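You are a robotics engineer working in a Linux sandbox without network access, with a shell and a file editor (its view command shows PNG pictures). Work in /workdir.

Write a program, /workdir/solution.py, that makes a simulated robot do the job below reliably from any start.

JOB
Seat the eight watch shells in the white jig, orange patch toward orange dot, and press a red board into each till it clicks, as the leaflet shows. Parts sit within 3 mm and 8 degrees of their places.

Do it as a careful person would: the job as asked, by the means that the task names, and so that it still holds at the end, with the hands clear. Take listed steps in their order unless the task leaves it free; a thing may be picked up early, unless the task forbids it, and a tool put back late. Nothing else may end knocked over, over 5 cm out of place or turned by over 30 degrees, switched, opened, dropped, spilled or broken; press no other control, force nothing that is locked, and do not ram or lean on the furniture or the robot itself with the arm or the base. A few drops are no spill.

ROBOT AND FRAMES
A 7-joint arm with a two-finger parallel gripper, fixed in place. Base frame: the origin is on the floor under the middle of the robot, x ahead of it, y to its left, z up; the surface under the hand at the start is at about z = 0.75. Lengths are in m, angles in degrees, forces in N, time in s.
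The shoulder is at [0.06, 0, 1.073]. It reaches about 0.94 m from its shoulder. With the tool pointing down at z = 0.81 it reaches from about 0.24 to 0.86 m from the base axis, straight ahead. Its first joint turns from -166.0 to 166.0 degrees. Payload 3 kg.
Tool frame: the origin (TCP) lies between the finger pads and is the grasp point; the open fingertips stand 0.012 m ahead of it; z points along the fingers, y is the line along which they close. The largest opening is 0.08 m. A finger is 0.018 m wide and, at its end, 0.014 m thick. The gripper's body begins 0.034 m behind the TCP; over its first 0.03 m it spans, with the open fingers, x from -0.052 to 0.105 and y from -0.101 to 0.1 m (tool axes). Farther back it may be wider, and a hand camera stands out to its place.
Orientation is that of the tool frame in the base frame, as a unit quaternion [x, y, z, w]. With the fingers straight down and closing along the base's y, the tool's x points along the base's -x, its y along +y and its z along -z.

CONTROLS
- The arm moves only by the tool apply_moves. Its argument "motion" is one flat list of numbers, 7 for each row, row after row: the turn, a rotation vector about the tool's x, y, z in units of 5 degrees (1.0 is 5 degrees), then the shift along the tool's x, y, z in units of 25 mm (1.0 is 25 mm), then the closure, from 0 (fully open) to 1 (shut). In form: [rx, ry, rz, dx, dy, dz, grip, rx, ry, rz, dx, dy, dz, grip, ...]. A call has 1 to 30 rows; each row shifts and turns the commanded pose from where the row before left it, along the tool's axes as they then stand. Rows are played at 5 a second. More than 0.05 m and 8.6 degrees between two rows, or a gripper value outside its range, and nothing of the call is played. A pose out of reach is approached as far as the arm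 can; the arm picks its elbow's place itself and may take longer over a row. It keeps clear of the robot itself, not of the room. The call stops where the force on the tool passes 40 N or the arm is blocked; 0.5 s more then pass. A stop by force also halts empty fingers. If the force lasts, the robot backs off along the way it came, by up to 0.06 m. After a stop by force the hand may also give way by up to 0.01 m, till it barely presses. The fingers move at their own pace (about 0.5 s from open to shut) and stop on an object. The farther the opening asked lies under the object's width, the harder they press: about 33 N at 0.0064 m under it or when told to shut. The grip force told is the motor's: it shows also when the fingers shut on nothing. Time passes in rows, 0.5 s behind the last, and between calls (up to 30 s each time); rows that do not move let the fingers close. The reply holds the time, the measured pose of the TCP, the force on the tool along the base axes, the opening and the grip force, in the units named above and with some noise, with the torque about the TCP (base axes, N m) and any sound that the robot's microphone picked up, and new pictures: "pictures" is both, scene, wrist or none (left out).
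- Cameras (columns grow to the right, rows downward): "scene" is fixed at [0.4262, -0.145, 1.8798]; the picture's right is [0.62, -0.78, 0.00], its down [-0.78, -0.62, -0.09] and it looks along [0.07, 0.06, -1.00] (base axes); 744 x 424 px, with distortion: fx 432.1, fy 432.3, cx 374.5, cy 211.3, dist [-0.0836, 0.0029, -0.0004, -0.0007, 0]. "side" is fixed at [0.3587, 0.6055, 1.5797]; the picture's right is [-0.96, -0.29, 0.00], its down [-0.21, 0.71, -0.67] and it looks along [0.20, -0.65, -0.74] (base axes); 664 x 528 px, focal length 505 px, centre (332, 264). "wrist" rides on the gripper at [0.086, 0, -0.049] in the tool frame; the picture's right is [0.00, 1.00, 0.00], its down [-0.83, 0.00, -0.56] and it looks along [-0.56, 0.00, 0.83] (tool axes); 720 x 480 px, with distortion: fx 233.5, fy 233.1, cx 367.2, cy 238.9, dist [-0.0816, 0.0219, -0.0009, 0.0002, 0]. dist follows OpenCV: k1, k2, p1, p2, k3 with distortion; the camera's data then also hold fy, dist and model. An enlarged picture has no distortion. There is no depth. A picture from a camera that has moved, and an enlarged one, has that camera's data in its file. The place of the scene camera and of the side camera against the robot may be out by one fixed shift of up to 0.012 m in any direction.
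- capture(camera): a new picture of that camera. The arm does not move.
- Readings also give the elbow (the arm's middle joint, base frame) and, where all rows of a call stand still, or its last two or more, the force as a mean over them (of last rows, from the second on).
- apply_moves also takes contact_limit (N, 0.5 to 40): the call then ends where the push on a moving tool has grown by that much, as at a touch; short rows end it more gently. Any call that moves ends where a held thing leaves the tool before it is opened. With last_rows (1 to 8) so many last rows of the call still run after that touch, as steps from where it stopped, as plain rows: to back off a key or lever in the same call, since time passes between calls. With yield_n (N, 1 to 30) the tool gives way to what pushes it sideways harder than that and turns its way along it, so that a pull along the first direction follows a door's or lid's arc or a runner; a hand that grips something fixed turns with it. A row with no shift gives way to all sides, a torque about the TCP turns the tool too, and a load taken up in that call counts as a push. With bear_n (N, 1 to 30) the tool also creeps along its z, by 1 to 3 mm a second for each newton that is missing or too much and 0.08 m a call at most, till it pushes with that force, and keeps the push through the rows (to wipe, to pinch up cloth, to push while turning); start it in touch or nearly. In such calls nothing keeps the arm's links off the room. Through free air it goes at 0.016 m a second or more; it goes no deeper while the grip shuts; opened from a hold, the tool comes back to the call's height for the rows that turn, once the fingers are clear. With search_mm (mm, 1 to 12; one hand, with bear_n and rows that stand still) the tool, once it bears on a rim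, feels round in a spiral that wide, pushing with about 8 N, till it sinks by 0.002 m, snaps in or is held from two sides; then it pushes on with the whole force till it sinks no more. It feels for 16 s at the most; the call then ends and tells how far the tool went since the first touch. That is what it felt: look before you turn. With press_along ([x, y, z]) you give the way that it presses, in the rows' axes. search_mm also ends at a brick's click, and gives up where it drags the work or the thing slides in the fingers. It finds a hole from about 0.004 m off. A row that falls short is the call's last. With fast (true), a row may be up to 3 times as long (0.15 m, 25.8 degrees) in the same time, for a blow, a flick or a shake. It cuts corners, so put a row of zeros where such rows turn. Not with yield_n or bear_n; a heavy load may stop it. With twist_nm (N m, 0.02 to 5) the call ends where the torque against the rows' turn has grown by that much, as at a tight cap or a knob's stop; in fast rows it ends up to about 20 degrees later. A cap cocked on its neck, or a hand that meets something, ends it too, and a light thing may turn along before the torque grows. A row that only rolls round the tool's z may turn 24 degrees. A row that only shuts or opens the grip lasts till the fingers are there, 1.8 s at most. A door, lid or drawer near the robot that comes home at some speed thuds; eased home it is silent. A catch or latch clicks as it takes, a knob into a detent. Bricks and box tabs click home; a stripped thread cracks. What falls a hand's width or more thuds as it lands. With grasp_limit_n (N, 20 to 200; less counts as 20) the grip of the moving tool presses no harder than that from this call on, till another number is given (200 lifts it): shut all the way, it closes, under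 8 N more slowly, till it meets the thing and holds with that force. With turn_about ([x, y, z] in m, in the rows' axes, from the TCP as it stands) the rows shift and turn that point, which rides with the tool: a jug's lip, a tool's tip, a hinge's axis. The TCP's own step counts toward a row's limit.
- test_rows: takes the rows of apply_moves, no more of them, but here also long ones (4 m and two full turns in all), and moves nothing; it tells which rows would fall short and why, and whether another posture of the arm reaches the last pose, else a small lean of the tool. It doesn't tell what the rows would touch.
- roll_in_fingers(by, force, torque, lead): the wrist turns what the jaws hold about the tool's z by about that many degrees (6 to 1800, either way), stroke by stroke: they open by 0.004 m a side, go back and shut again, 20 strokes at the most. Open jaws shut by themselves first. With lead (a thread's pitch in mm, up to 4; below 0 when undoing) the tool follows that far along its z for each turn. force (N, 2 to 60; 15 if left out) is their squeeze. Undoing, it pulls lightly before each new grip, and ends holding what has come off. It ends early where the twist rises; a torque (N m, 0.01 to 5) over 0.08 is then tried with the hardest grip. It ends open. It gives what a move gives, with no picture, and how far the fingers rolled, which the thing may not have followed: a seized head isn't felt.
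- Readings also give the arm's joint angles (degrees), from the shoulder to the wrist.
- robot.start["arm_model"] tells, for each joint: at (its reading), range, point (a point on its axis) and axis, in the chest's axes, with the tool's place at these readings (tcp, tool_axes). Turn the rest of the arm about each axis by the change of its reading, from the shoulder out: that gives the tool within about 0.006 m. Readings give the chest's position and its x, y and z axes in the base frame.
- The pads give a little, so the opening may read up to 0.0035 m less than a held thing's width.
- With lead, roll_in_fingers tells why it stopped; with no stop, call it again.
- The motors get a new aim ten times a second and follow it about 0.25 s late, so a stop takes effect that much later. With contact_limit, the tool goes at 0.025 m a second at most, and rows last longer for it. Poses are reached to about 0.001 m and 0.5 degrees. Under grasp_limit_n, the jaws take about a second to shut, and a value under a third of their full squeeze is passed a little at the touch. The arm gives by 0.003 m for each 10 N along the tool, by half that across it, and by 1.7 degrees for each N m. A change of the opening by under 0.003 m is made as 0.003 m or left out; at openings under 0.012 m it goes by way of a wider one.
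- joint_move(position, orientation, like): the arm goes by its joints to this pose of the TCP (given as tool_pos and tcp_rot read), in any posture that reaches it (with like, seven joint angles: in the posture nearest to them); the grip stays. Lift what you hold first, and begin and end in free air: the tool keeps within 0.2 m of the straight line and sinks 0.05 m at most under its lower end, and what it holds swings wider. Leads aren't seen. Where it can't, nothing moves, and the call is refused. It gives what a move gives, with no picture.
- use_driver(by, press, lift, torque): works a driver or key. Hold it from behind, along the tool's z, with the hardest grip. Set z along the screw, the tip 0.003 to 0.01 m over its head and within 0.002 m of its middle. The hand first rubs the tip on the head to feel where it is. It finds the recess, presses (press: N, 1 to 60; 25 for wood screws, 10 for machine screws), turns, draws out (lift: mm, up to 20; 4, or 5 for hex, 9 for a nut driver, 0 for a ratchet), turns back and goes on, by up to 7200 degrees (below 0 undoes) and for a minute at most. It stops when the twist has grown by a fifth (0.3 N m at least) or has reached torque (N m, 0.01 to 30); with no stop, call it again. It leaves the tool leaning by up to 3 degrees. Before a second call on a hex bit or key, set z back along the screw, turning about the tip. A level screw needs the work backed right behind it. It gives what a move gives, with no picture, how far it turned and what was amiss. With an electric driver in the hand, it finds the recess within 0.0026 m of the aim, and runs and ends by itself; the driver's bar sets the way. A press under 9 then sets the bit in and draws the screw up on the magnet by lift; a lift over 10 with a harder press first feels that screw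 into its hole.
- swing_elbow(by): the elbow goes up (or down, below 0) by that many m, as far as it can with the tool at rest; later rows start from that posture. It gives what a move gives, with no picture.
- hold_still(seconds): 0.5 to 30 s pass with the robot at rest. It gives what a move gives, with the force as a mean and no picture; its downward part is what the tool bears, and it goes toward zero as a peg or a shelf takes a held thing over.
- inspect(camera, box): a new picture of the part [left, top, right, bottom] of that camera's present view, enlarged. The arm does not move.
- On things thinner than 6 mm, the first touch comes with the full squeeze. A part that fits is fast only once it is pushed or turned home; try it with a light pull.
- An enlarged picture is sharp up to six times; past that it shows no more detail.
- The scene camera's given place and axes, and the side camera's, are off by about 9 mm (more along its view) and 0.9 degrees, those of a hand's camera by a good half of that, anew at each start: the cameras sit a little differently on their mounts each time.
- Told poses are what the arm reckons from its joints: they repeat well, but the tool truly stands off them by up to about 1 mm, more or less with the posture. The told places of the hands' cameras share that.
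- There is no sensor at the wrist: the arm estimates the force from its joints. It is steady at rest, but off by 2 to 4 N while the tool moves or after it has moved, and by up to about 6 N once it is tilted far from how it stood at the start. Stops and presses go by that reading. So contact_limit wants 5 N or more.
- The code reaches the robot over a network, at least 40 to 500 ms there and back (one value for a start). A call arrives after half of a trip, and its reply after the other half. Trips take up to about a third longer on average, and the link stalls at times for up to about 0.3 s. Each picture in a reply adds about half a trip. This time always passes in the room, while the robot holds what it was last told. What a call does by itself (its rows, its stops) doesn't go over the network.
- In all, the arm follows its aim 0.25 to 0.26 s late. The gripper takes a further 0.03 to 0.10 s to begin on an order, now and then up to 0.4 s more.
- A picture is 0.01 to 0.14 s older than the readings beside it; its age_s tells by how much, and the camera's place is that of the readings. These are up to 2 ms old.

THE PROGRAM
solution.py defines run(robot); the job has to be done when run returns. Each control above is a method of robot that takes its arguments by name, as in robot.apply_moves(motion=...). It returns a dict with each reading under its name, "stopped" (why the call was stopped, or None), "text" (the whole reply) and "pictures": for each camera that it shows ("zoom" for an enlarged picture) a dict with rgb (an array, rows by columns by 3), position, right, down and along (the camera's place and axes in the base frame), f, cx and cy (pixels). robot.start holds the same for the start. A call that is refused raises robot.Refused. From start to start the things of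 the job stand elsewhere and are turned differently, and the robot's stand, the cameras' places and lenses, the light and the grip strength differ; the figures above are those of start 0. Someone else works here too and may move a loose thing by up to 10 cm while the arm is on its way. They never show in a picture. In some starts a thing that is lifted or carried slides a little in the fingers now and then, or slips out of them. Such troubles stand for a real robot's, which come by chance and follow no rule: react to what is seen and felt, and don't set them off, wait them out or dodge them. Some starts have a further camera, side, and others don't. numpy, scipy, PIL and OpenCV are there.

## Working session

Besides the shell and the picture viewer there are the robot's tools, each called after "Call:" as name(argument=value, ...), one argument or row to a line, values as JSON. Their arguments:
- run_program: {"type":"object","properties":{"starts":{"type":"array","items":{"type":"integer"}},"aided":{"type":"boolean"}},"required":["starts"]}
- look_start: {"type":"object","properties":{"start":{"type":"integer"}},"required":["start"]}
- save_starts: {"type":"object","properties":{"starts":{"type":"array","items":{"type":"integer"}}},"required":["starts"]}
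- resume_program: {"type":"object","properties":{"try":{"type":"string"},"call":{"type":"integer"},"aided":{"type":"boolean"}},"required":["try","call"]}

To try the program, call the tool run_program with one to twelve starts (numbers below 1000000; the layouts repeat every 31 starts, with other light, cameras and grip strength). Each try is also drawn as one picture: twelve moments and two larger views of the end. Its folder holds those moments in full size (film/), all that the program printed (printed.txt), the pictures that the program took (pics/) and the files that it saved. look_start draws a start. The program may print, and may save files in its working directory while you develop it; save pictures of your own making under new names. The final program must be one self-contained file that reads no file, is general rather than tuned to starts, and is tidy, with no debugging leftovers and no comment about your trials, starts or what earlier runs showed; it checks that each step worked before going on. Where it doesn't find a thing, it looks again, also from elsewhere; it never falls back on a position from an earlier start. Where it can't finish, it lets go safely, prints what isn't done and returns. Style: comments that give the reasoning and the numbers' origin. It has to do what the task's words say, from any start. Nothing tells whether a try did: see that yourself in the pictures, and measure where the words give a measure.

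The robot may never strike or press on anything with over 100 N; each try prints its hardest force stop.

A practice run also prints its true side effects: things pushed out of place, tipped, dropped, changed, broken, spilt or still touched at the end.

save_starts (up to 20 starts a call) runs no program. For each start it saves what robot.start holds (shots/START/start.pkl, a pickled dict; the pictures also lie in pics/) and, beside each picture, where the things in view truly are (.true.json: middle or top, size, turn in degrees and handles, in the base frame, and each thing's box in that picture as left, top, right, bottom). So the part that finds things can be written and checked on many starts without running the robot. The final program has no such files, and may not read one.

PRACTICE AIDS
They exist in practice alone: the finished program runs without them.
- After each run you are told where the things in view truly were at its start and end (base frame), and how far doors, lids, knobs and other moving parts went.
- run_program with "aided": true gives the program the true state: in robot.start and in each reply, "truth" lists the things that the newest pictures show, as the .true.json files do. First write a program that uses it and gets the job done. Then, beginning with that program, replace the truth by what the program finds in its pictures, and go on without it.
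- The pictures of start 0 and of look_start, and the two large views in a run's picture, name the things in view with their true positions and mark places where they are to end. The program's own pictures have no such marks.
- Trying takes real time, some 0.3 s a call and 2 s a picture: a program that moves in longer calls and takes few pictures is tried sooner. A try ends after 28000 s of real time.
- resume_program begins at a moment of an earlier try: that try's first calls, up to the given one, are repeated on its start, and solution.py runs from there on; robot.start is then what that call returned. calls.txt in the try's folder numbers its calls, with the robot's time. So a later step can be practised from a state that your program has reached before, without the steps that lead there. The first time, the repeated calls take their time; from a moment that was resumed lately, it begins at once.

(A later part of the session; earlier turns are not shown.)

Call:
run_program(
  starts=[1030,1023,1013,1026,1022,1000,1002,1029,1038,1032,1021,1037],
)

```text
start 1030: the program ran to its end; ended at 790 s after 530 calls; force stops 0; side effects: none; picture: runs/058_start1030/film.png
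truly, at the start (base frame, m): bare watch shell middle [0.484, 0.579, 0.759], turned -97.0 degrees; bare watch shell middle [0.465, 0.507, 0.759], turned -104.0 degrees; bare watch shell middle [0.538, 0.564, 0.759], turned 65.0 degrees; bare watch shell middle [0.519, 0.493, 0.759], turned -107.0 degrees; bare watch shell middle [0.592, 0.55, 0.759], turned -116.0 degrees; bare watch shell middle [0.574, 0.479, 0.759], turned 79.0 degrees; bare watch shell middle [0.647, 0.536, 0.759], turned -106.0 degrees; bare watch shell middle [0.628, 0.464, 0.759], turned -95.0 degrees; red watch board middle [0.492, -0.028, 0.761], turned -43.0 degrees; red watch board middle [0.822, -0.214, 0.761], turned 91.0 degrees; red watch board middle [0.827, -0.125, 0.761], turned -100.0 degrees; red watch board middle [0.759, 0.07, 0.761], turned 68.0 degrees; red watch board middle [0.514, -0.221, 0.768], turned -39.0 degrees; red watch board middle [0.742, -0.079, 0.762], turned -109.0 degrees; red watch board middle [0.718, 0.176, 0.761], turned 61.0 degrees; red watch board middle [0.635, -0.119, 0.765], turned -173.0 degrees
truly, at the end (base frame, m): bare watch shell middle [0.575, 0.188, 0.771], turned -90.0 degrees; bare watch shell middle [0.575, 0.258, 0.771], turned -90.0 degrees; bare watch shell middle [0.575, 0.119, 0.771], turned -90.0 degrees; bare watch shell middle [0.645, 0.188, 0.771], turned -90.0 degrees; bare watch shell middle [0.646, 0.258, 0.771], turned -90.0 degrees; bare watch shell middle [0.646, 0.048, 0.771], turned -90.0 degrees; bare watch shell middle [0.576, 0.049, 0.771], turned -90.0 degrees; bare watch shell middle [0.645, 0.118, 0.771], turned -90.0 degrees; red watch board middle [0.638, 0.18, 0.781], turned -90.0 degrees; red watch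 board middle [0.567, 0.111, 0.781], turned -90.0 degrees; red watch board middle [0.568, 0.041, 0.781], turned -90.0 degrees; red watch board middle [0.568, 0.18, 0.781], turned -90.0 degrees; red watch board middle [0.638, 0.251, 0.781], turned -90.0 degrees; red watch board middle [0.638, 0.111, 0.781], turned -90.0 degrees; red watch board middle [0.568, 0.251, 0.781], turned -90.0 degrees; red watch board middle [0.638, 0.04, 0.781], turned -90.0 degrees
All eight shells are seated, and each board has clicked home.
real 694 cpu 23 troubles 0

start 1023: the program ran to its end; ended at 1154 s after 580 calls; force stops 0; side effects: none; picture: runs/058_start1023/film.png
truly, at the start (base frame, m): bare watch shell middle [0.496, 0.304, 0.759], turned -56.0 degrees; bare watch shell middle [0.529, 0.237, 0.759], turned -63.0 degrees; bare watch shell middle [0.546, 0.329, 0.759], turned 106.0 degrees; bare watch shell middle [0.579, 0.263, 0.759], turned -66.0 degrees; bare watch shell middle [0.596, 0.354, 0.759], turned -74.0 degrees; bare watch shell middle [0.629, 0.288, 0.759], turned 120.0 degrees; bare watch shell middle [0.646, 0.379, 0.759], turned -65.0 degrees; bare watch shell middle [0.679, 0.313, 0.759], turned -54.0 degrees; red watch board middle [0.505, -0.211, 0.765], turned -50.0 degrees; red watch board middle [0.659, -0.528, 0.761], turned 76.0 degrees; red watch board middle [0.708, -0.456, 0.766], turned -17.0 degrees; red watch board middle [0.58, -0.423, 0.771], turned 114.0 degrees; red watch board middle [0.639, -0.185, 0.775], turned 157.0 degrees; red watch board middle [0.552, -0.523, 0.761], turned 18.0 degrees; red watch board middle [0.739, -0.09, 0.761], turned 39.0 degrees; red watch board middle [0.746, -0.268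, 0.763], turned 145.0 degrees
truly, at the end (base frame, m): bare watch shell middle [0.576, -0.081, 0.771], turned -90.0 degrees; bare watch shell middle [0.645, -0.152, 0.771], turned -90.0 degrees; bare watch shell middle [0.575, 0.058, 0.771], turned -90.0 degrees; bare watch shell middle [0.646, -0.082, 0.771], turned -90.0 degrees; bare watch shell middle [0.575, -0.011, 0.771], turned -90.0 degrees; bare watch shell middle [0.645, 0.059, 0.771], turned -90.0 degrees; bare watch shell middle [0.576, -0.151, 0.771], turned -90.0 degrees; bare watch shell middle [0.646, -0.012, 0.771], turned -90.0 degrees; red watch board middle [0.568, -0.019, 0.781], turned -90.0 degrees; red watch board middle [0.637, -0.159, 0.781], turned -90.0 degrees; red watch board middle [0.568, -0.089, 0.781], turned -90.0 degrees; red watch board middle [0.568, -0.159, 0.781], turned -90.0 degrees; red watch board middle [0.638, -0.019, 0.781], turned -90.0 degrees; red watch board middle [0.638, 0.051, 0.781], turned -90.0 degrees; red watch board middle [0.567, 0.051, 0.781], turned -90.0 degrees; red watch board middle [0.638, -0.089, 0.781], turned -90.0 degrees
All eight shells are seated, and each board has clicked home.
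real 937 cpu 41 troubles 1

start 1013: the program ran to its end; ended at 1702 s after 1048 calls; force stops 0; side effects: none; picture: runs/058_start1013/film.png
truly, at the start (base frame, m): bare watch shell middle [0.479, 0.35, 0.759], turned -86.0 degrees; bare watch shell middle [0.475, 0.276, 0.759], turned -92.0 degrees; bare watch shell middle [0.535, 0.347, 0.759], turned 76.0 degrees; bare watch shell middle [0.531, 0.273, 0.759], turned -95.0 degrees; bare watch shell middle [0.591, 0.345, 0.759], turned -104.0 degrees; bare watch shell middle [0.587, 0.271, 0.759], turned 91.0 degrees; bare watch shell middle [0.647, 0.342, 0.759], turned -94.0 degrees; bare watch shell middle [0.643, 0.268, 0.759], turned -83.0 degrees; red watch board middle [0.591, 0.067, 0.773], turned -123.0 degrees; red watch board middle [0.626, -0.18, 0.762], turned 30.0 degrees; red watch board middle [0.683, -0.465, 0.765], turned 112.0 degrees; red watch board middle [0.498, -0.168, 0.761], turned 60.0 degrees; red watch board middle [0.756, -0.276, 0.765], turned 4.0 degrees; red watch board middle [0.486, -0.401, 0.761], turned -113.0 degrees; red watch board middle [0.751, -0.06, 0.761], turned -168.0 degrees; red watch board middle [0.516, -0.485, 0.762], turned 59.0 degrees
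truly, at the end (base frame, m): bare watch shell middle [0.645, -0.102, 0.771], turned -90.0 degrees; bare watch shell middle [0.475, 0.276, 0.759], turned -92.0 degrees; bare watch shell middle [0.645, -0.033, 0.771], turned -90.0 degrees; bare watch shell middle [0.575, 0.108, 0.771], turned -90.0 degrees; bare watch shell middle [0.576, -0.102, 0.771], turned -90.0 degrees; bare watch shell middle [0.368, 0.423, 0.755], turned -135.0 degrees; bare watch shell middle [0.647, 0.342, 0.759], turned -94.0 degrees; bare watch shell middle [0.576, -0.031, 0.771], turned -90.0 degrees; red watch board middle [0.608, 0.068, 0.776], turned -128.0 degrees; red watch board middle [0.626, -0.18, 0.762], turned 30.0 degrees; red watch board middle [0.568, 0.101, 0.781], turned -90.0 degrees; red watch board middle [0.568, -0.039, 0.781], turned -90.0 degrees; red watch board middle [0.756, -0.276, 0.765], turned 4.0 degrees; red watch board middle [0.638, -0.11, 0.781], turned -90.0 degrees; red watch board middle [0.568, -0.11, 0.781], turned -90.0 degrees; red watch board middle [0.637, -0.04, 0.781], turned -90.0 degrees
Not done: shell in nest 1, board in nest 1, shell in nest 2, shell in nest 6, board in nest 2, board in nest 6
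real 1302 cpu 58 troubles 7

start 1026: the program ran to its end; ended at 1112 s after 669 calls; force stops 1, the hardest at 40 N; side effects: none; picture: runs/058_start1026/film.png
truly, at the start (base frame, m): bare watch shell middle [0.206, 0.678, 0.759], turned -28.0 degrees; bare watch shell middle [0.266, 0.635, 0.759], turned -35.0 degrees; bare watch shell middle [0.239, 0.724, 0.759], turned 133.0 degrees; bare watch shell middle [0.299, 0.68, 0.759], turned -38.0 degrees; bare watch shell middle [0.271, 0.769, 0.759], turned -47.0 degrees; bare watch shell middle [0.331, 0.726, 0.759], turned 148.0 degrees; bare watch shell middle [0.304, 0.814, 0.759], turned -37.0 degrees; bare watch shell middle [0.364, 0.771, 0.759], turned -26.0 degrees; red watch board middle [0.604, 0.549, 0.761], turned 104.0 degrees; red watch board middle [0.714, 0.053, 0.762], turned -97.0 degrees; red watch board middle [0.91, 0.215, 0.773], turned -101.0 degrees; red watch board middle [0.626, 0.473, 0.774], turned 145.0 degrees; red watch board middle [0.593, 0.276, 0.761], turned -166.0 degrees; red watch board middle [0.665, 0.115, 0.762], turned 127.0 degrees; red watch board middle [0.629, 0.361, 0.773], turned -179.0 degrees; red watch board middle [0.794, 0.298, 0.765], turned 13.0 degrees
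truly, at the end (base frame, m): bare watch shell middle [0.585, 0.469, 0.771], turned -45.0 degrees; bare watch shell middle [0.486, 0.568, 0.771], turned -45.0 degrees; bare watch shell middle [0.536, 0.519, 0.771], turned -45.0 degrees; bare watch shell middle [0.436, 0.519, 0.771], turned -45.0 degrees; bare watch shell middle [0.486, 0.469, 0.771], turned -45.0 degrees; bare watch shell middle [0.635, 0.42, 0.771], turned -45.0 degrees; bare watch shell middle [0.585, 0.37, 0.771], turned -45.0 degrees; bare watch shell middle [0.535, 0.42, 0.771], turned -45.0 degrees; red watch board middle [0.436, 0.508, 0.781], turned -45.0 degrees; red watch board middle [0.536, 0.508, 0.781], turned -45.0 degrees; red watch board middle [0.535, 0.409, 0.781], turned -45.0 degrees; red watch board middle [0.585, 0.458, 0.781], turned -45.0 degrees; red watch board middle [0.635, 0.409, 0.781], turned -45.0 degrees; red watch board middle [0.486, 0.458, 0.781], turned -45.0 degrees; red watch board middle [0.486, 0.558, 0.781], turned -45.0 degrees; red watch board middle [0.585, 0.36, 0.781], turned -45.0 degrees
All eight shells are seated, and each board has clicked home.
real 912 cpu 26 troubles 1

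start 1022: the program ran to its end; ended at 1196 s after 612 calls; force stops 0; side effects: none; picture: runs/058_start1022/film.png
truly, at the start (base frame, m): bare watch shell middle [0.456, 0.691, 0.759], turned -89.0 degrees; bare watch shell middle [0.447, 0.617, 0.759], turned -96.0 degrees; bare watch shell middle [0.512, 0.684, 0.759], turned 72.0 degrees; bare watch shell middle [0.503, 0.611, 0.759], turned -99.0 degrees; bare watch shell middle [0.567, 0.678, 0.759], turned -108.0 degrees; bare watch shell middle [0.558, 0.604, 0.759], turned 87.0 degrees; bare watch shell middle [0.623, 0.671, 0.759], turned -98.0 degrees; bare watch shell middle [0.614, 0.598, 0.759], turned -87.0 degrees; red watch board middle [0.771, 0.279, 0.761], turned 83.0 degrees; red watch board middle [0.461, 0.17, 0.761], turned -11.0 degrees; red watch board middle [0.441, 0.093, 0.761], turned -67.0 degrees; red watch board middle [0.694, -0.065, 0.769], turned 56.0 degrees; red watch board middle [0.667, 0.193, 0.771], turned -158.0 degrees; red watch board middle [0.528, -0.043, 0.77], turned -146.0 degrees; red watch board middle [0.556, 0.175, 0.761], turned 131.0 degrees; red watch board middle [0.825, -0.059, 0.761], turned -151.0 degrees
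truly, at the end (base frame, m): bare watch shell middle [0.646, 0.319, 0.771], turned -90.0 degrees; bare watch shell middle [0.646, 0.388, 0.771], turned -90.0 degrees; bare watch shell middle [0.576, 0.459, 0.771], turned -90.0 degrees; bare watch shell middle [0.645, 0.458, 0.771], turned -90.0 degrees; bare watch shell middle [0.576, 0.319, 0.771], turned -90.0 degrees; bare watch shell middle [0.646, 0.247, 0.771], turned -90.0 degrees; bare watch shell middle [0.576, 0.249, 0.771], turned -90.0 degrees; bare watch shell middle [0.576, 0.388, 0.771], turned -91.0 degrees; red watch board middle [0.568, 0.451, 0.781], turned -90.0 degrees; red watch board middle [0.638, 0.45, 0.781], turned -90.0 degrees; red watch board middle [0.638, 0.311, 0.781], turned -90.0 degrees; red watch board middle [0.568, 0.311, 0.781], turned -91.0 degrees; red watch board middle [0.638, 0.381, 0.781], turned -90.0 degrees; red watch board middle [0.568, 0.241, 0.781], turned -90.0 degrees; red watch board middle [0.568, 0.381, 0.781], turned -90.0 degrees; red watch board middle [0.638, 0.24, 0.781], turned -90.0 degrees
All eight shells are seated, and each board has clicked home.
real 978 cpu 50 troubles 1

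start 1000: the program ran to its end; ended at 2416 s after 1192 calls; force stops 1, the hardest at 40 N; side effects: none; picture: runs/058_start1000/film.png
truly, at the start (base frame, m): bare watch shell middle [0.55, 0.358, 0.759], turned -81.0 degrees; bare watch shell middle [0.553, 0.284, 0.759], turned -88.0 degrees; bare watch shell middle [0.606, 0.36, 0.759], turned 81.0 degrees; bare watch shell middle [0.609, 0.286, 0.759], turned -90.0 degrees; bare watch shell middle [0.662, 0.362, 0.759], turned -99.0 degrees; bare watch shell middle [0.665, 0.288, 0.759], turned 96.0 degrees; bare watch shell middle [0.718, 0.364, 0.759], turned -89.0 degrees; bare watch shell middle [0.721, 0.29, 0.759], turned -78.0 degrees; red watch board middle [0.693, -0.094, 0.772], turned 7.0 degrees; red watch board middle [0.727, -0.163, 0.761], turned -106.0 degrees; red watch board middle [0.636, -0.02, 0.774], turned -4.0 degrees; red watch board middle [0.639, -0.25, 0.773], turned 154.0 degrees; red watch board middle [0.698, -0.406, 0.762], turned 105.0 degrees; red watch board middle [0.893, -0.271, 0.761], turned 153.0 degrees; red watch board middle [0.543, -0.135, 0.761], turned 38.0 degrees; red watch board middle [0.781, -0.035, 0.761], turned -91.0 degrees
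truly, at the end (base frame, m): bare watch shell middle [0.54, 0.311, 0.759], turned -81.0 degrees; bare watch shell middle [0.695, 0.018, 0.771], turned -90.0 degrees; bare watch shell middle [0.625, 0.018, 0.771], turned -90.0 degrees; bare watch shell middle [0.696, 0.088, 0.771], turned -90.0 degrees; bare watch shell middle [0.696, 0.159, 0.771], turned -90.0 degrees; bare watch shell middle [0.695, -0.052, 0.771], turned -90.0 degrees; bare watch shell middle [0.625, -0.052, 0.771], turned -90.0 degrees; bare watch shell middle [0.625, 0.158, 0.771], turned -90.0 degrees; red watch board middle [0.688, 0.151, 0.781], turned -90.0 degrees; red watch board middle [0.688, 0.011, 0.781], turned -90.0 degrees; red watch board middle [0.688, 0.081, 0.781], turned -90.0 degrees; red watch board middle [0.618, 0.01, 0.781], turned -90.0 degrees; red watch board middle [0.618, -0.059, 0.781], turned -90.0 degrees; red watch board middle [0.893, -0.271, 0.761], turned 153.0 degrees; red watch board middle [0.617, 0.151, 0.781], turned -90.0 degrees; red watch board middle [0.687, -0.059, 0.781], turned -90.0 degrees
Not done: shell in nest 1, shell in nest 6, board in nest 6
real 1947 cpu 380 troubles 12

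start 1002: the program ran to its end; ended at 6208 s after 3300 calls; force stops 0; side effects: none; picture: runs/058_start1002/film.png
truly, at the start (base frame, m): bare watch shell middle [0.533, 0.548, 0.759], turned -95.0 degrees; bare watch shell middle [0.516, 0.476, 0.759], turned -102.0 degrees; bare watch shell middle [0.587, 0.536, 0.759], turned 67.0 degrees; bare watch shell middle [0.571, 0.464, 0.759], turned -105.0 degrees; bare watch shell middle [0.642, 0.524, 0.759], turned -114.0 degrees; bare watch shell middle [0.626, 0.451, 0.759], turned 81.0 degrees; bare watch shell middle [0.697, 0.511, 0.759], turned -104.0 degrees; bare watch shell middle [0.68, 0.439, 0.759], turned -93.0 degrees; red watch board middle [0.732, -0.219, 0.769], turned -21.0 degrees; red watch board middle [0.441, -0.172, 0.761], turned -19.0 degrees; red watch board middle [0.717, 0.127, 0.761], turned -166.0 degrees; red watch board middle [0.675, -0.3, 0.767], turned -82.0 degrees; red watch board middle [0.706, 0.195, 0.765], turned 6.0 degrees; red watch board middle [0.837, -0.211, 0.764], turned -79.0 degrees; red watch board middle [0.64, 0.0, 0.773], turned 27.0 degrees; red watch board middle [0.465, -0.092, 0.761], turned 67.0 degrees
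truly, at the end (base frame, m): bare watch shell middle [0.646, 0.187, 0.771], turned -90.0 degrees; bare watch shell middle [0.575, 0.257, 0.771], turned -90.0 degrees; bare watch shell middle [0.645, 0.047, 0.771], turned -90.0 degrees; bare watch shell middle [0.646, 0.118, 0.771], turned -90.0 degrees; bare watch shell middle [0.575, 0.048, 0.771], turned -90.0 degrees; bare watch shell middle [0.576, 0.188, 0.771], turned -90.0 degrees; bare watch shell middle [0.406, 0.448, 0.755], turned -135.0 degrees; bare watch shell middle [0.576, 0.117, 0.771], turned -90.0 degrees; red watch board middle [0.568, 0.11, 0.781], turned -90.0 degrees; red watch board middle [0.638, 0.18, 0.781], turned -90.0 degrees; red watch board middle [0.717, 0.127, 0.761], turned -166.0 degrees; red watch board middle [0.568, 0.18, 0.781], turned -90.0 degrees; red watch board middle [0.638, 0.04, 0.781], turned -90.0 degrees; red watch board middle [0.837, -0.211, 0.764], turned -79.0 degrees; red watch board middle [0.638, 0.111, 0.781], turned -90.0 degrees; red watch board middle [0.568, 0.25, 0.781], turned -91.0 degrees
Not done: shell in nest 1, board in nest 1, shell in nest 3, shell in nest 6, board in nest 8
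real 5026 cpu 897 troubles 30

start 1029: the program ran to its end; ended at 1194 s after 701 calls; force stops 0; side effects: none; picture: runs/058_start1029/film.png
truly, at the start (base frame, m): bare watch shell middle [0.469, 0.48, 0.759], turned -98.0 degrees; bare watch shell middle [0.449, 0.409, 0.759], turned -105.0 degrees; bare watch shell middle [0.523, 0.465, 0.759], turned 64.0 degrees; bare watch shell middle [0.503, 0.393, 0.759], turned -108.0 degrees; bare watch shell middle [0.577, 0.45, 0.759], turned -117.0 degrees; bare watch shell middle [0.557, 0.378, 0.759], turned 78.0 degrees; bare watch shell middle [0.631, 0.434, 0.759], turned -107.0 degrees; bare watch shell middle [0.611, 0.363, 0.759], turned -96.0 degrees; red watch board middle [0.476, -0.093, 0.761], turned 173.0 degrees; red watch board middle [0.58, -0.42, 0.761], turned 79.0 degrees; red watch board middle [0.678, -0.274, 0.768], turned -129.0 degrees; red watch board middle [0.686, -0.373, 0.762], turned 143.0 degrees; red watch board middle [0.721, -0.024, 0.761], turned -158.0 degrees; red watch board middle [0.557, -0.133, 0.762], turned 63.0 degrees; red watch board middle [0.772, -0.419, 0.761], turned -90.0 degrees; red watch board middle [0.632, -0.094, 0.772], turned -120.0 degrees
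truly, at the end (base frame, m): bare watch shell middle [0.646, -0.052, 0.771], turned -90.0 degrees; bare watch shell middle [0.576, 0.159, 0.771], turned -90.0 degrees; bare watch shell middle [0.575, -0.053, 0.771], turned -90.0 degrees; bare watch shell middle [0.576, 0.088, 0.771], turned -90.0 degrees; bare watch shell middle [0.645, 0.158, 0.771], turned -90.0 degrees; bare watch shell middle [0.574, 0.018, 0.771], turned -90.0 degrees; bare watch shell middle [0.645, 0.088, 0.771], turned -90.0 degrees; bare watch shell middle [0.646, 0.019, 0.771], turned -90.0 degrees; red watch board middle [0.638, 0.011, 0.781], turned -90.0 degrees; red watch board middle [0.638, -0.059, 0.781], turned -90.0 degrees; red watch board middle [0.638, 0.151, 0.781], turned -90.0 degrees; red watch board middle [0.568, 0.08, 0.781], turned -91.0 degrees; red watch board middle [0.568, 0.151, 0.781], turned -91.0 degrees; red watch board middle [0.567, -0.06, 0.781], turned -90.0 degrees; red watch board middle [0.567, 0.011, 0.781], turned -91.0 degrees; red watch board middle [0.637, 0.081, 0.781], turned -90.0 degrees
All eight shells are seated, and each board has clicked home.
real 1004 cpu 70 troubles 2

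start 1038: the program ran to its end; ended at 888 s after 558 calls; force stops 0; side effects: none; picture: runs/058_start1038/film.png
truly, at the start (base frame, m): bare watch shell middle [0.516, 0.505, 0.759], turned -87.0 degrees; bare watch shell middle [0.511, 0.431, 0.759], turned -94.0 degrees; bare watch shell middle [0.572, 0.501, 0.759], turned 75.0 degrees; bare watch shell middle [0.566, 0.427, 0.759], turned -96.0 degrees; bare watch shell middle [0.627, 0.497, 0.759], turned -105.0 degrees; bare watch shell middle [0.622, 0.423, 0.759], turned 90.0 degrees; bare watch shell middle [0.683, 0.493, 0.759], turned -96.0 degrees; bare watch shell middle [0.678, 0.419, 0.759], turned -84.0 degrees; red watch board middle [0.549, -0.347, 0.761], turned 22.0 degrees; red watch board middle [0.784, -0.364, 0.761], turned 133.0 degrees; red watch board middle [0.495, 0.053, 0.761], turned -25.0 degrees; red watch board middle [0.466, -0.112, 0.761], turned -100.0 degrees; red watch board middle [0.478, -0.249, 0.761], turned 78.0 degrees; red watch board middle [0.835, -0.163, 0.761], turned -1.0 degrees; red watch board middle [0.649, -0.092, 0.761], turned 99.0 degrees; red watch board middle [0.667, -0.316, 0.765], turned 40.0 degrees
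truly, at the end (base frame, m): bare watch shell middle [0.575, 0.138, 0.771], turned -90.0 degrees; bare watch shell middle [0.646, 0.068, 0.771], turned -90.0 degrees; bare watch shell middle [0.575, 0.068, 0.771], turned -90.0 degrees; bare watch shell middle [0.646, 0.138, 0.771], turned -90.0 degrees; bare watch shell middle [0.645, 0.209, 0.771], turned -90.0 degrees; bare watch shell middle [0.645, -0.003, 0.771], turned -90.0 degrees; bare watch shell middle [0.575, -0.002, 0.771], turned -90.0 degrees; bare watch shell middle [0.575, 0.208, 0.771], turned -90.0 degrees; red watch board middle [0.637, 0.201, 0.781], turned -90.0 degrees; red watch board middle [0.638, 0.061, 0.781], turned -91.0 degrees; red watch board middle [0.568, 0.06, 0.781], turned -90.0 degrees; red watch board middle [0.638, 0.13, 0.781], turned -90.0 degrees; red watch board middle [0.637, -0.01, 0.781], turned -90.0 degrees; red watch board middle [0.568, -0.01, 0.781], turned -90.0 degrees; red watch board middle [0.567, 0.2, 0.781], turned -90.0 degrees; red watch board middle [0.567, 0.131, 0.781], turned -90.0 degrees
All eight shells are seated, and each board has clicked home.
real 774 cpu 30 troubles 0

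start 1032: the program ran to its end; ended at 913 s after 581 calls; force stops 0; side effects: none; picture: runs/058_start1032/film.png
truly, at the start (base frame, m): bare watch shell middle [0.471, 0.497, 0.759], turned -55.0 degrees; bare watch shell middle [0.505, 0.431, 0.759], turned -62.0 degrees; bare watch shell middle [0.52, 0.522, 0.759], turned 107.0 degrees; bare watch shell middle [0.554, 0.457, 0.759], turned -65.0 degrees; bare watch shell middle [0.57, 0.548, 0.759], turned -73.0 degrees; bare watch shell middle [0.604, 0.482, 0.759], turned 121.0 degrees; bare watch shell middle [0.62, 0.574, 0.759], turned -64.0 degrees; bare watch shell middle [0.654, 0.508, 0.759], turned -53.0 degrees; red watch board middle [0.733, 0.013, 0.761], turned -128.0 degrees; red watch board middle [0.824, -0.178, 0.769], turned -63.0 degrees; red watch board middle [0.632, -0.132, 0.771], turned -25.0 degrees; red watch board middle [0.644, -0.292, 0.763], turned -94.0 degrees; red watch board middle [0.724, 0.2, 0.761], turned 130.0 degrees; red watch board middle [0.457, -0.033, 0.761], turned 46.0 degrees; red watch board middle [0.46, -0.246, 0.761], turned -89.0 degrees; red watch board middle [0.467, -0.141, 0.761], turned 165.0 degrees
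truly, at the end (base frame, m): bare watch shell middle [0.575, 0.188, 0.771], turned -90.0 degrees; bare watch shell middle [0.646, 0.119, 0.771], turned -90.0 degrees; bare watch shell middle [0.645, 0.048, 0.771], turned -90.0 degrees; bare watch shell middle [0.646, 0.188, 0.771], turned -90.0 degrees; bare watch shell middle [0.646, 0.258, 0.771], turned -90.0 degrees; bare watch shell middle [0.575, 0.257, 0.771], turned -90.0 degrees; bare watch shell middle [0.575, 0.047, 0.771], turned -90.0 degrees; bare watch shell middle [0.576, 0.118, 0.771], turned -90.0 degrees; red watch board middle [0.638, 0.181, 0.781], turned -90.0 degrees; red watch board middle [0.568, 0.04, 0.781], turned -90.0 degrees; red watch board middle [0.568, 0.111, 0.781], turned -90.0 degrees; red watch board middle [0.638, 0.111, 0.781], turned -90.0 degrees; red watch board middle [0.567, 0.18, 0.781], turned -90.0 degrees; red watch board middle [0.638, 0.04, 0.781], turned -91.0 degrees; red watch board middle [0.638, 0.251, 0.781], turned -90.0 degrees; red watch board middle [0.567, 0.25, 0.781], turned -90.0 degrees
All eight shells are seated, and each board has clicked home.
real 788 cpu 26 troubles 1

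start 1021: the program ran to its end; ended at 1042 s after 590 calls; force stops 0; side effects: none; picture: runs/058_start1021/film.png
truly, at the start (base frame, m): bare watch shell middle [0.605, 0.459, 0.759], turned -85.0 degrees; bare watch shell middle [0.602, 0.385, 0.759], turned -92.0 degrees; bare watch shell middle [0.661, 0.457, 0.759], turned 77.0 degrees; bare watch shell middle [0.658, 0.383, 0.759], turned -95.0 degrees; bare watch shell middle [0.717, 0.454, 0.759], turned -103.0 degrees; bare watch shell middle [0.714, 0.38, 0.759], turned 91.0 degrees; bare watch shell middle [0.773, 0.452, 0.759], turned -94.0 degrees; bare watch shell middle [0.77, 0.378, 0.759], turned -83.0 degrees; red watch board middle [0.479, -0.417, 0.761], turned 112.0 degrees; red watch board middle [0.754, -0.115, 0.761], turned -147.0 degrees; red watch board middle [0.639, -0.128, 0.761], turned 68.0 degrees; red watch board middle [0.825, -0.25, 0.761], turned 159.0 degrees; red watch board middle [0.709, -0.016, 0.761], turned 83.0 degrees; red watch board middle [0.615, -0.392, 0.765], turned 11.0 degrees; red watch board middle [0.455, -0.228, 0.761], turned 138.0 degrees; red watch board middle [0.825, -0.357, 0.761], turned 147.0 degrees
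truly, at the end (base frame, m): bare watch shell middle [0.645, -0.052, 0.771], turned -90.0 degrees; bare watch shell middle [0.645, 0.088, 0.771], turned -90.0 degrees; bare watch shell middle [0.646, 0.018, 0.771], turned -90.0 degrees; bare watch shell middle [0.645, 0.159, 0.771], turned -90.0 degrees; bare watch shell middle [0.576, 0.018, 0.771], turned -90.0 degrees; bare watch shell middle [0.576, 0.158, 0.771], turned -90.0 degrees; bare watch shell middle [0.576, -0.052, 0.771], turned -90.0 degrees; bare watch shell middle [0.576, 0.089, 0.771], turned -90.0 degrees; red watch board middle [0.568, 0.081, 0.781], turned -90.0 degrees; red watch board middle [0.638, 0.011, 0.781], turned -90.0 degrees; red watch board middle [0.568, -0.059, 0.781], turned -90.0 degrees; red watch board middle [0.638, -0.059, 0.781], turned -90.0 degrees; red watch board middle [0.638, 0.081, 0.781], turned -90.0 degrees; red watch board middle [0.638, 0.151, 0.781], turned -90.0 degrees; red watch board middle [0.568, 0.01, 0.781], turned -90.0 degrees; red watch board middle [0.568, 0.151, 0.781], turned -90.0 degrees
All eight shells are seated, and each board has clicked home.
real 892 cpu 41 troubles 0

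start 1037: the program ran to its end; ended at 976 s after 577 calls; force stops 1, the hardest at 40 N; side effects: none; picture: runs/058_start1037/film.png
truly, at the start (base frame, m): bare watch shell middle [0.467, 0.243, 0.759], turned -57.0 degrees; bare watch shell middle [0.499, 0.176, 0.759], turned -64.0 degrees; bare watch shell middle [0.518, 0.267, 0.759], turned 105.0 degrees; bare watch shell middle [0.55, 0.2, 0.759], turned -67.0 degrees; bare watch shell middle [0.568, 0.291, 0.759], turned -75.0 degrees; bare watch shell middle [0.6, 0.224, 0.759], turned 119.0 degrees; bare watch shell middle [0.619, 0.315, 0.759], turned -66.0 degrees; bare watch shell middle [0.651, 0.249, 0.759], turned -55.0 degrees; red watch board middle [0.53, -0.515, 0.761], turned 0.0 degrees; red watch board middle [0.547, -0.09, 0.774], turned 95.0 degrees; red watch board middle [0.505, -0.192, 0.761], turned 62.0 degrees; red watch board middle [0.671, -0.353, 0.769], turned -138.0 degrees; red watch board middle [0.703, -0.084, 0.766], turned 106.0 degrees; red watch board middle [0.536, -0.443, 0.77], turned 151.0 degrees; red watch board middle [0.446, -0.393, 0.761], turned -6.0 degrees; red watch board middle [0.669, -0.432, 0.77], turned 88.0 degrees
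truly, at the end (base frame, m): bare watch shell middle [0.576, -0.082, 0.771], turned -90.0 degrees; bare watch shell middle [0.574, -0.012, 0.771], turned -90.0 degrees; bare watch shell middle [0.576, 0.058, 0.771], turned -90.0 degrees; bare watch shell middle [0.645, -0.082, 0.771], turned -90.0 degrees; bare watch shell middle [0.645, -0.153, 0.771], turned -90.0 degrees; bare watch shell middle [0.646, 0.058, 0.771], turned -90.0 degrees; bare watch shell middle [0.576, -0.152, 0.771], turned -90.0 degrees; bare watch shell middle [0.645, -0.013, 0.771], turned -90.0 degrees; red watch board middle [0.637, -0.02, 0.781], turned -91.0 degrees; red watch board middle [0.637, -0.09, 0.781], turned -90.0 degrees; red watch board middle [0.568, 0.05, 0.781], turned -90.0 degrees; red watch board middle [0.567, -0.02, 0.781], turned -90.0 degrees; red watch board middle [0.637, -0.16, 0.781], turned -90.0 degrees; red watch board middle [0.568, -0.09, 0.781], turned -90.0 degrees; red watch board middle [0.638, 0.051, 0.781], turned -91.0 degrees; red watch board middle [0.568, -0.16, 0.781], turned -90.0 degrees
All eight shells are seated, and each board has clicked home.
real 844 cpu 25 troubles 0
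```

```bash
cd /workdir && for s in 1013 1000 1002; do echo == $s; grep -E "Trouble|While|@@|SURVEY|passed its" runs/058_start$s/log.txt | sed -E 's/SURVEY blue.*parts/SURVEY/' | cut -c1-200 | head -64; done; for s in 1023 1026 1022 1029 1032 1037; do echo == $s; grep -B1 -A1 -E "Trouble|While|passed its" runs/058_start$s/log.txt | cut -c1-260; done
```

```text
== 1013
 112.3 #61    survey SURVEY Counter({'board': 8, 'shell': 8})
@@  126.6 WEDGED [-66.2  -8.6  -0.1] yaw -33.1 tilt 2.2 n [-2.  1.] [[([-13.0, 13.0, 0.0], [0.0, 0.0, 0.0], 10)], [([-18.0, -0.0, -0.0], [0.0, 0.0, 33.0], 20), ([0.0, 0.0, 10.0], [0.0, -24.0, 0.0], 20
@@  164.9 ease [-13.  13.   0.] [0. 0. 0.] calls 23 went [ 6.  11.2 -3.7] turn 1 w 3.8 grip 30.5
@@  182.0 WEDGED [-59.    0.1   0.7] yaw -31.5 tilt 5.2 n [-4.  -3.3] [[([-17.0, 7.0, 0.0], [-0.0, -0.0, -6.0], 12)], [([-0.0, -0.0, -0.0], [0.0, 0.0, 31.0], 20), ([0.0, 0.0, 10.0], [21.0, 0.0, 0.0], 
@@  202.4 ease [-17.   7.   0.] [ 0.  0. -6.] calls 12 went [-10.9   5.4   0.7] turn 7 w 2.6 grip 30.8
Trouble: the board at [0.62 0.07 0.77] is stuck.
 353.1 #215    survey SURVEY Counter({'board': 8, 'shell': 8})
@@  469.2 NOFIT nest 5 shell slack 0 axis 89.8 tilt 179.6 cam 90.4 strain 2.0 [  0.18   0.76  20.31 -41.73]
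@@  497.5 NOFIT nest 5 shell slack 0 axis 89.9 tilt 179.7 cam 90.3 strain 1.0 [  0.18   0.63  20.61 -41.65]
@@  520.8 NOFIT nest 5 shell slack 0 axis 89.9 tilt 180.0 cam 90.0 strain 1.0 [  0.18   0.06  20.51 -40.98]
Trouble: the shell can't be held as it has to go in.
 604.3 #373    survey SURVEY Counter({'shell': 8, 'board': 8})
@@  622.5 NOFIT nest 5 shell slack 0 axis 89.8 tilt 179.9 cam 89.9 strain 1.0 [  0.18   0.33  20.61 -40.37]
@@  646.6 NOFIT nest 5 shell slack 0 axis 89.8 tilt 179.9 cam 89.9 strain 1.0 [  0.18   0.29  20.7  -40.41]
@@  670.5 NOFIT nest 5 shell slack 0 axis 90.0 tilt 179.8 cam 89.8 strain 1.0 [  0.18   0.36  20.61 -40.52]
Trouble: the shell can't be held as it has to go in.
 751.5 #462    survey SURVEY Counter({'shell': 8, 'board': 8})
@@  770.4 NOFIT nest 5 shell slack 0 axis 89.8 tilt 179.8 cam 90.0 strain 2.0 [  0.18   0.04  20.42 -40.77]
@@  793.8 NOFIT nest 5 shell slack 0 axis 89.9 tilt 179.8 cam 89.9 strain 1.0 [  0.18   0.28  20.83 -40.66]
@@  817.4 NOFIT nest 5 shell slack 0 axis 89.9 tilt 179.8 cam 89.8 strain 1.0 [  0.18   0.37  20.57 -40.59]
Trouble: the shell can't be held as it has to go in.
 901.6 #553    survey SURVEY Counter({'shell': 8, 'board': 8})
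@@  919.7 NOFIT nest 5 shell slack 0 axis 89.8 tilt 179.7 cam 89.8 strain 1.0 [  0.18   0.4   20.9  138.4 ]
@@  949.0 NOFIT nest 5 shell slack 0 axis 89.9 tilt 179.8 cam 89.8 strain 1.0 [  0.18   0.53  20.5  138.47]
@@  972.4 NOFIT nest 5 shell slack 0 axis 90.0 tilt 179.8 cam 90.2 strain 1.0 [  0.18   0.42  20.55 139.5 ]
Trouble: the shell can't be held as it has to go in.
1062.7 #646    survey SURVEY Counter({'shell': 8, 'board': 8})
@@ 1080.4 NOFIT nest 5 shell slack 0 axis 89.7 tilt 179.7 cam 90.1 strain 2.0 [  0.18   0.22  20.23 139.46]
@@ 1104.9 NOFIT nest 5 shell slack 0 axis 89.7 tilt 179.8 cam 90.2 strain 1.0 [  0.18   0.32  20.7  139.63]
@@ 1128.6 NOFIT nest 5 shell slack 0 axis 90.0 tilt 179.9 cam 90.1 strain 1.0 [  0.18   0.24  20.63 139.27]
Trouble: the shell can't be held as it has to go in.
1213.3 #738    survey SURVEY Counter({'shell': 8, 'board': 8})
@@ 1233.3 NOFIT nest 5 shell slack 0 axis 89.8 tilt 179.8 cam 90.1 strain 2.0 [  0.18   0.3   20.31 139.55]
@@ 1257.0 NOFIT nest 5 shell slack 0 axis 89.8 tilt 179.8 cam 90.2 strain 1.0 [  0.18   0.48  20.6  139.74]
@@ 1280.9 NOFIT nest 5 shell slack 0 axis 89.8 tilt 179.8 cam 90.1 strain 1.0 [  0.18   0.22  20.92 139.39]
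Trouble: the shell can't be held as it has to go in.
1362.5 #826    survey SURVEY Counter({'shell': 8, 'board': 8})
== 1000
 128.6 #67    survey SURVEY Counter({'board': 8, 'shell': 8})
@@  144.6 WEDGED [ 66.6 -31.3   0. ] yaw 86.1 tilt 5.4 n [-5.3  0.2] [[([-0.0, -0.0, -0.0], [0.0, 0.0, 4.0], 20), ([0.0, 0.0, 10.0], [0.0, -21.0, 0.0], 20), ([9.0, 0.0, 5.0], [0.0, 0.0, 0.0], 6)]]
@@  190.1 ease [0. 0. 0.] [0. 0. 4.] calls 28 went [ 0.4  3.5 -0.1] turn 4 w 2.7 grip 26.5
@@  213.4 ease [ 0.  0. 10.] [  0. -21.   0.] calls 15 went [-9.5  4.9 21.3] turn 21 w 2.7 grip 26.8
@@  219.2 ease [ 9. -0.  5.] [0. 0. 0.] calls 4 went [3.7 1.3 6.2] turn 1 w 2.7 grip 27.0
Trouble: the board isn't where it was let go.
 339.0 #180    survey SURVEY Counter({'board': 8, 'shell': 8})
@@  356.2 WEDGED [140.5  25.   -0.7] yaw 96.7 tilt 1.3 n [-1.3  0.2] [[([18.0, 0.0, 0.0], [-0.0, -0.0, -6.0], 8)], [([-18.0, -0.0, -0.0], [-0.0, -0.0, -7.0], 20), ([0.0, 0.0, 10.0], [0.0, -25.0, 0.0],
@@  364.8 ease [18. -0.  0.] [ 0.  0. -6.] calls 5 went [ 9.8 -0.6  0.5] turn 6 w 2.7 grip 26.8
@@  408.5 WEDGED [106.5   1.5   3.8] yaw 177.8 tilt 12.4 n [-12.   -2.4] [[([0.0, -18.0, 0.0], [0.0, 0.0, 2.0], 5)], [([-0.0, -0.0, -0.0], [0.0, 0.0, 2.0], 20), ([0.0, 0.0, 10.0], [14.0, 0.0, 0.0], 20
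@@  417.1 ease [  0. -18.   0.] [0. 0. 2.] calls 5 went [-1.1 -5.2 -0.8] turn 2 w 2.7 grip 26.7
 535.8 #303    follow stopped=stopped in row 2: the force on the tool passed its limit at 40 N (the readings are from after the stop); the commanded pose is now the measured one heard=None F [0.5, 2.2
Trouble: the fingers didn't get hold of the shell.
 775.3 #440    survey SURVEY Counter({'shell': 8, 'board': 8})
Trouble: no grip reaches the shell at [0.7  0.16 0.77].
 894.3 #483    survey SURVEY Counter({'board': 8, 'shell': 8})
Trouble: no grip reaches the shell at [0.7  0.16 0.77].
1017.3 #528    survey SURVEY Counter({'board': 8, 'shell': 8})
Trouble: no grip reaches the shell at [0.7  0.16 0.77].
1100.5 #563    survey SURVEY Counter({'board': 8, 'shell': 7})
@@ 1116.5 NOFIT nest 0 shell slack 0 axis 89.7 tilt 179.7 cam 89.9 strain 18.0 [  0.15   0.14  36.23 148.83]
@@ 1144.6 NOFIT nest 0 shell slack 0 axis 89.9 tilt 179.6 cam 90.4 strain 19.0 [  0.15   0.48  35.86 149.59]
@@ 1179.2 NOFIT nest 0 shell slack 0 axis 89.7 tilt 179.7 cam 89.8 strain 17.0 [  0.15   0.32  36.19 148.54]
Trouble: the shell can't be held as it has to go in.
1308.1 #662    survey SURVEY Counter({'board': 8, 'shell': 8})
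Trouble: no grip reaches the shell at [0.7  0.16 0.77].
1429.0 #705    survey SURVEY Counter({'board': 8, 'shell': 8})
Trouble: no grip reaches the shell at [0.7  0.16 0.77].
1551.8 #750    survey SURVEY Counter({'board': 8, 'shell': 8})
Trouble: no grip reaches the shell at [0.7  0.16 0.77].
1670.4 #794    survey SURVEY Counter({'board': 8, 'shell': 8})
Trouble: no grip reaches the shell at [0.7  0.16 0.77].
1791.9 #838    survey SURVEY Counter({'board': 8, 'shell': 8})
Trouble: no grip reaches the shell at [0.7  0.17 0.75].
1957.3 #899    survey SURVEY Counter({'board': 8, 'shell': 8})
Trouble: no grip reaches the shell at [0.7  0.16 0.77].
2040.7 #934    survey SURVEY Counter({'board': 8, 'shell': 7})
== 1002
 109.1 #64    survey SURVEY Counter({'board': 8, 'shell': 8})
Trouble: the shell doesn't go in as it is held.
 328.1 #207    survey SURVEY Counter({'board': 8, 'shell': 8})
Trouble: the shell doesn't go in as it is held.
 479.1 #312    survey SURVEY Counter({'board': 8, 'shell': 8})
Trouble: the shell doesn't go in as it is held.
 642.3 #427    survey SURVEY Counter({'board': 8, 'shell': 8})
Trouble: the shell doesn't go in as it is held.
 796.1 #533    survey SURVEY Counter({'board': 8, 'shell': 8})
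Trouble: the shell doesn't go in as it is held.
 941.5 #632    survey SURVEY Counter({'board': 8, 'shell': 8})
Trouble: the board doesn't lie in its shell.
1124.6 #763    survey SURVEY Counter({'shell': 8, 'board': 8})
Trouble: stopped in row 1: the held thing left the tool; the commanded pose is now the measured one.
1235.0 #829    survey SURVEY Counter({'shell': 8, 'board': 8})
Trouble: the board doesn't go in as it is held.
1435.3 #946    survey SURVEY Counter({'shell': 8, 'board': 8})
Trouble: the board doesn't lie in its shell.
1542.4 #1013    survey SURVEY Counter({'shell': 8, 'board': 8})
Trouble: the shell isn't free in its nest.
1699.7 #1111    survey SURVEY Counter({'board': 8, 'shell': 8})
Trouble: the shell doesn't go in as it is held.
1879.6 #1228    survey SURVEY Counter({'board': 8, 'shell': 8})
Trouble: the shell doesn't go in as it is held.
2033.7 #1332    survey SURVEY Counter({'board': 8, 'shell': 8})
Trouble: the shell doesn't go in as it is held.
2195.6 #1443    survey SURVEY Counter({'board': 8, 'shell': 8})
Trouble: the shell doesn't go in as it is held.
2598.7 #1712    survey SURVEY Counter({'shell': 8, 'board': 8})
Trouble: the shell doesn't go in as it is held.
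2796.6 #1835    survey SURVEY Counter({'shell': 8, 'board': 8})
Trouble: the shell doesn't go in as it is held.
3009.7 #1963    survey SURVEY Counter({'shell': 8, 'board': 8})
Trouble: the board doesn't go in as it is held.
3268.0 #2125    survey SURVEY Counter({'shell': 8, 'board': 8})
Trouble: the board doesn't go in as it is held.
3483.8 #2240    survey SURVEY Counter({'shell': 8, 'board': 8})
Trouble: the board didn't stay in its seat.
3687.9 #2347    survey SURVEY Counter({'shell': 8, 'board': 8})
Trouble: the shell is no longer where it was.
3800.2 #2381    survey SURVEY Counter({'shell': 8, 'board': 8})
Trouble: the hand touched something on its way to the board.
4136.0 #2568    survey SURVEY Counter({'shell': 8, 'board': 8})
Trouble: the hand touched something on its way to the board.
4269.4 #2610    survey SURVEY Counter({'shell': 8, 'board': 8})
Trouble: the hand touched something on its way to the board.
4427.0 #2666    survey SURVEY Counter({'shell': 8, 'board': 8})
Trouble: the shell is no longer where it was.
4550.2 #2708    survey SURVEY Counter({'board': 8, 'shell': 7})
@@ 4577.8 NOFIT nest 2 shell slack 0 axis 89.8 tilt 144.1 cam 54.1 strain 0.0 [ 0.17 41.37 31.59 91.77]
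@@ 4607.6 NOFIT nest 2 shell slack 0 axis 89.6 tilt 179.7 cam 90.1 strain 12.0 [  0.17   0.18  28.38 145.88]
@@ 4640.0 NOFIT nest 2 shell slack 0 axis 89.7 tilt 179.8 cam 90.2 strain 12.0 [  0.18   0.3   29.04 146.23]
Trouble: the shell can't be held as it has to go in.
4857.0 #2822    survey SURVEY Counter({'board': 8, 'shell': 7})
Trouble: no grip reaches the shell at [0.58 0.19 0.76].
5041.2 #2869    survey SURVEY Counter({'board': 8, 'shell': 6})
@@ 5054.7 NOFIT nest 2 shell slack 0 axis 89.4 tilt 179.5 cam 90.3 strain 13.0 [  0.17   0.67  28.33 146.69]
@@ 5087.2 NOFIT nest 2 shell slack 0 axis 89.8 tilt 179.9 cam 90.0 strain 11.0 [  0.18   0.03  28.84 145.75]
@@ 5119.5 NOFIT nest 2 shell slack 0 axis 89.5 tilt 179.7 cam 90.3 strain 13.0 [  0.18   0.36  29.25 146.37]
Trouble: the shell can't be held as it has to go in.
5275.8 #2973    survey SURVEY Counter({'board': 8, 'shell': 6})
@@ 5297.2 NOFIT nest 2 shell slack 0 axis 89.7 tilt 179.9 cam 90.0 strain 11.0 [  0.17   0.07  28.93 145.68]
@@ 5320.4 NOFIT nest 2 shell slack 0 axis 89.6 tilt 179.4 cam 90.5 strain 13.0 [  0.17   0.81  28.55 146.75]
@@ 5353.5 NOFIT nest 2 shell slack 0 axis 89.6 tilt 179.8 cam 89.9 strain 11.0 [  0.18   0.24  29.06 145.65]
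== 1023
 713.7 #362    follow stopped=stopped in row 16: the held thing left the tool; the commanded pose is now the measured one heard=None F [1.2, 1.4, -0.6] at [0.7259, -0.1008, 0.834] j [-3.4, 39.8, -2.8, 97.0, -19.2, 45.4, -84.7]
Trouble: stopped in row 16: the held thing left the tool; the commanded pose is now the measured one.
      ^^^^ at #362
== 1026
@@  125.8 WEDGED [69.3 62.1  0. ] yaw -170.0 tilt 4.6 n [ 2.5 -3.8] [[([9.0, 15.0, 0.0], [0.0, 0.0, 8.0], 7)], [([18.0, 0.0, 0.0], [-0.0, -0.0, -10.0], 20), ([0.0, 0.0, 10.0], [0.0, 21.0, 0.0], 20), ([-9.0, 0.0, 5.0], [0.0, 0.0, 0.0], 6)]]
 133.5 #71    follow stopped=stopped in row 5: the force on the tool passed its limit at 40 N (the readings are from after the stop); the commanded pose is now the measured one heard=None F [-2.1, 1.3, 0.8] at [0.6058, 0.4781, 0.7835] j [51.7, 56.2, -10.6, 75.
@@  147.4 ease [ 9. 15.  0.] [0. 0. 8.] calls 13 went [4.6 6.4 0.4] turn 3 w 2.9 grip 30.9
--
 861.5 #519    follow stopped=stopped in row 13: the held thing left the tool; the commanded pose is now the measured one heard=None F [0.4, 0.6, 1.7] at [0.6214, 0.191, 0.8346] j [5.0, 28.6, 14.5, 118.7, -27.6, 33.5, -145.2]
Trouble: stopped in row 13: the held thing left the tool; the commanded pose is now the measured one.
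      ^^^^ at #519
== 1022
1017.5 #516    follow stopped=stopped in row 18: the held thing left the tool; the commanded pose is now the measured one heard=None F [0.9, 0.9, -0.3] at [0.6406, 0.1578, 0.831] j [13.0, 35.7, 0.3, 102.0, 9.2, 57.9, -56.7]
Trouble: stopped in row 18: the held thing left the tool; the commanded pose is now the measured one.
      ^^^^ at #516
== 1029
 298.3 #144    look_at board near [ 0.47  -0.007  0.75 ]: None share 0.24
Trouble: the board is no longer where it was.
      ^^^^ at #144
--
 683.2 #389    follow stopped=stopped in row 13: the held thing left the tool; the commanded pose is now the measured one heard=None F [-1.6, 1.1, 0.2] at [0.6634, -0.2622, 0.8274] j [-17.6, 35.9, -7.3, 107.5, 33.9, 31.8, 33.5]
Trouble: stopped in row 13: the held thing left the tool; the commanded pose is now the measured one.
      ^^^^ at #389
== 1032
 567.1 #370    follow stopped=stopped in row 18: the held thing left the tool; the commanded pose is now the measured one heard=None F [-2.6, -0.6, -0.1] at [0.5091, 0.0138, 0.8263] j [-0.9, 13.4, 0.8, 143.8, 37.5, 28.6, 4.8]
Trouble: stopped in row 18: the held thing left the tool; the commanded pose is now the measured one.
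      ^^^^ at #370
== 1037
 458.0 #259    look_again shell: [575.1 -11.3 778.9] yaw -89.8 tilt 0.5 share 0.89 | vs guess [-0.5  0.   0.2] yaw 0.0 tilt 0.4
 466.6 #265    follow stopped=stopped in row 2: the force on the tool passed its limit at 40 N (the readings are from after the stop); the commanded pose is now the measured one heard=None F [1.6, -3.0, 1.0] at [0.5746, -0.0124, 0.7809] j [-15.6, 27.3, 12.2, 1
 466.6 #266    look_again shell: [574.3 -12.7 766.6] yaw -89.9 tilt 0.5 share 0.92 | vs guess [ 0.  -0.  -0.1] yaw -0.0 tilt 0.4
```

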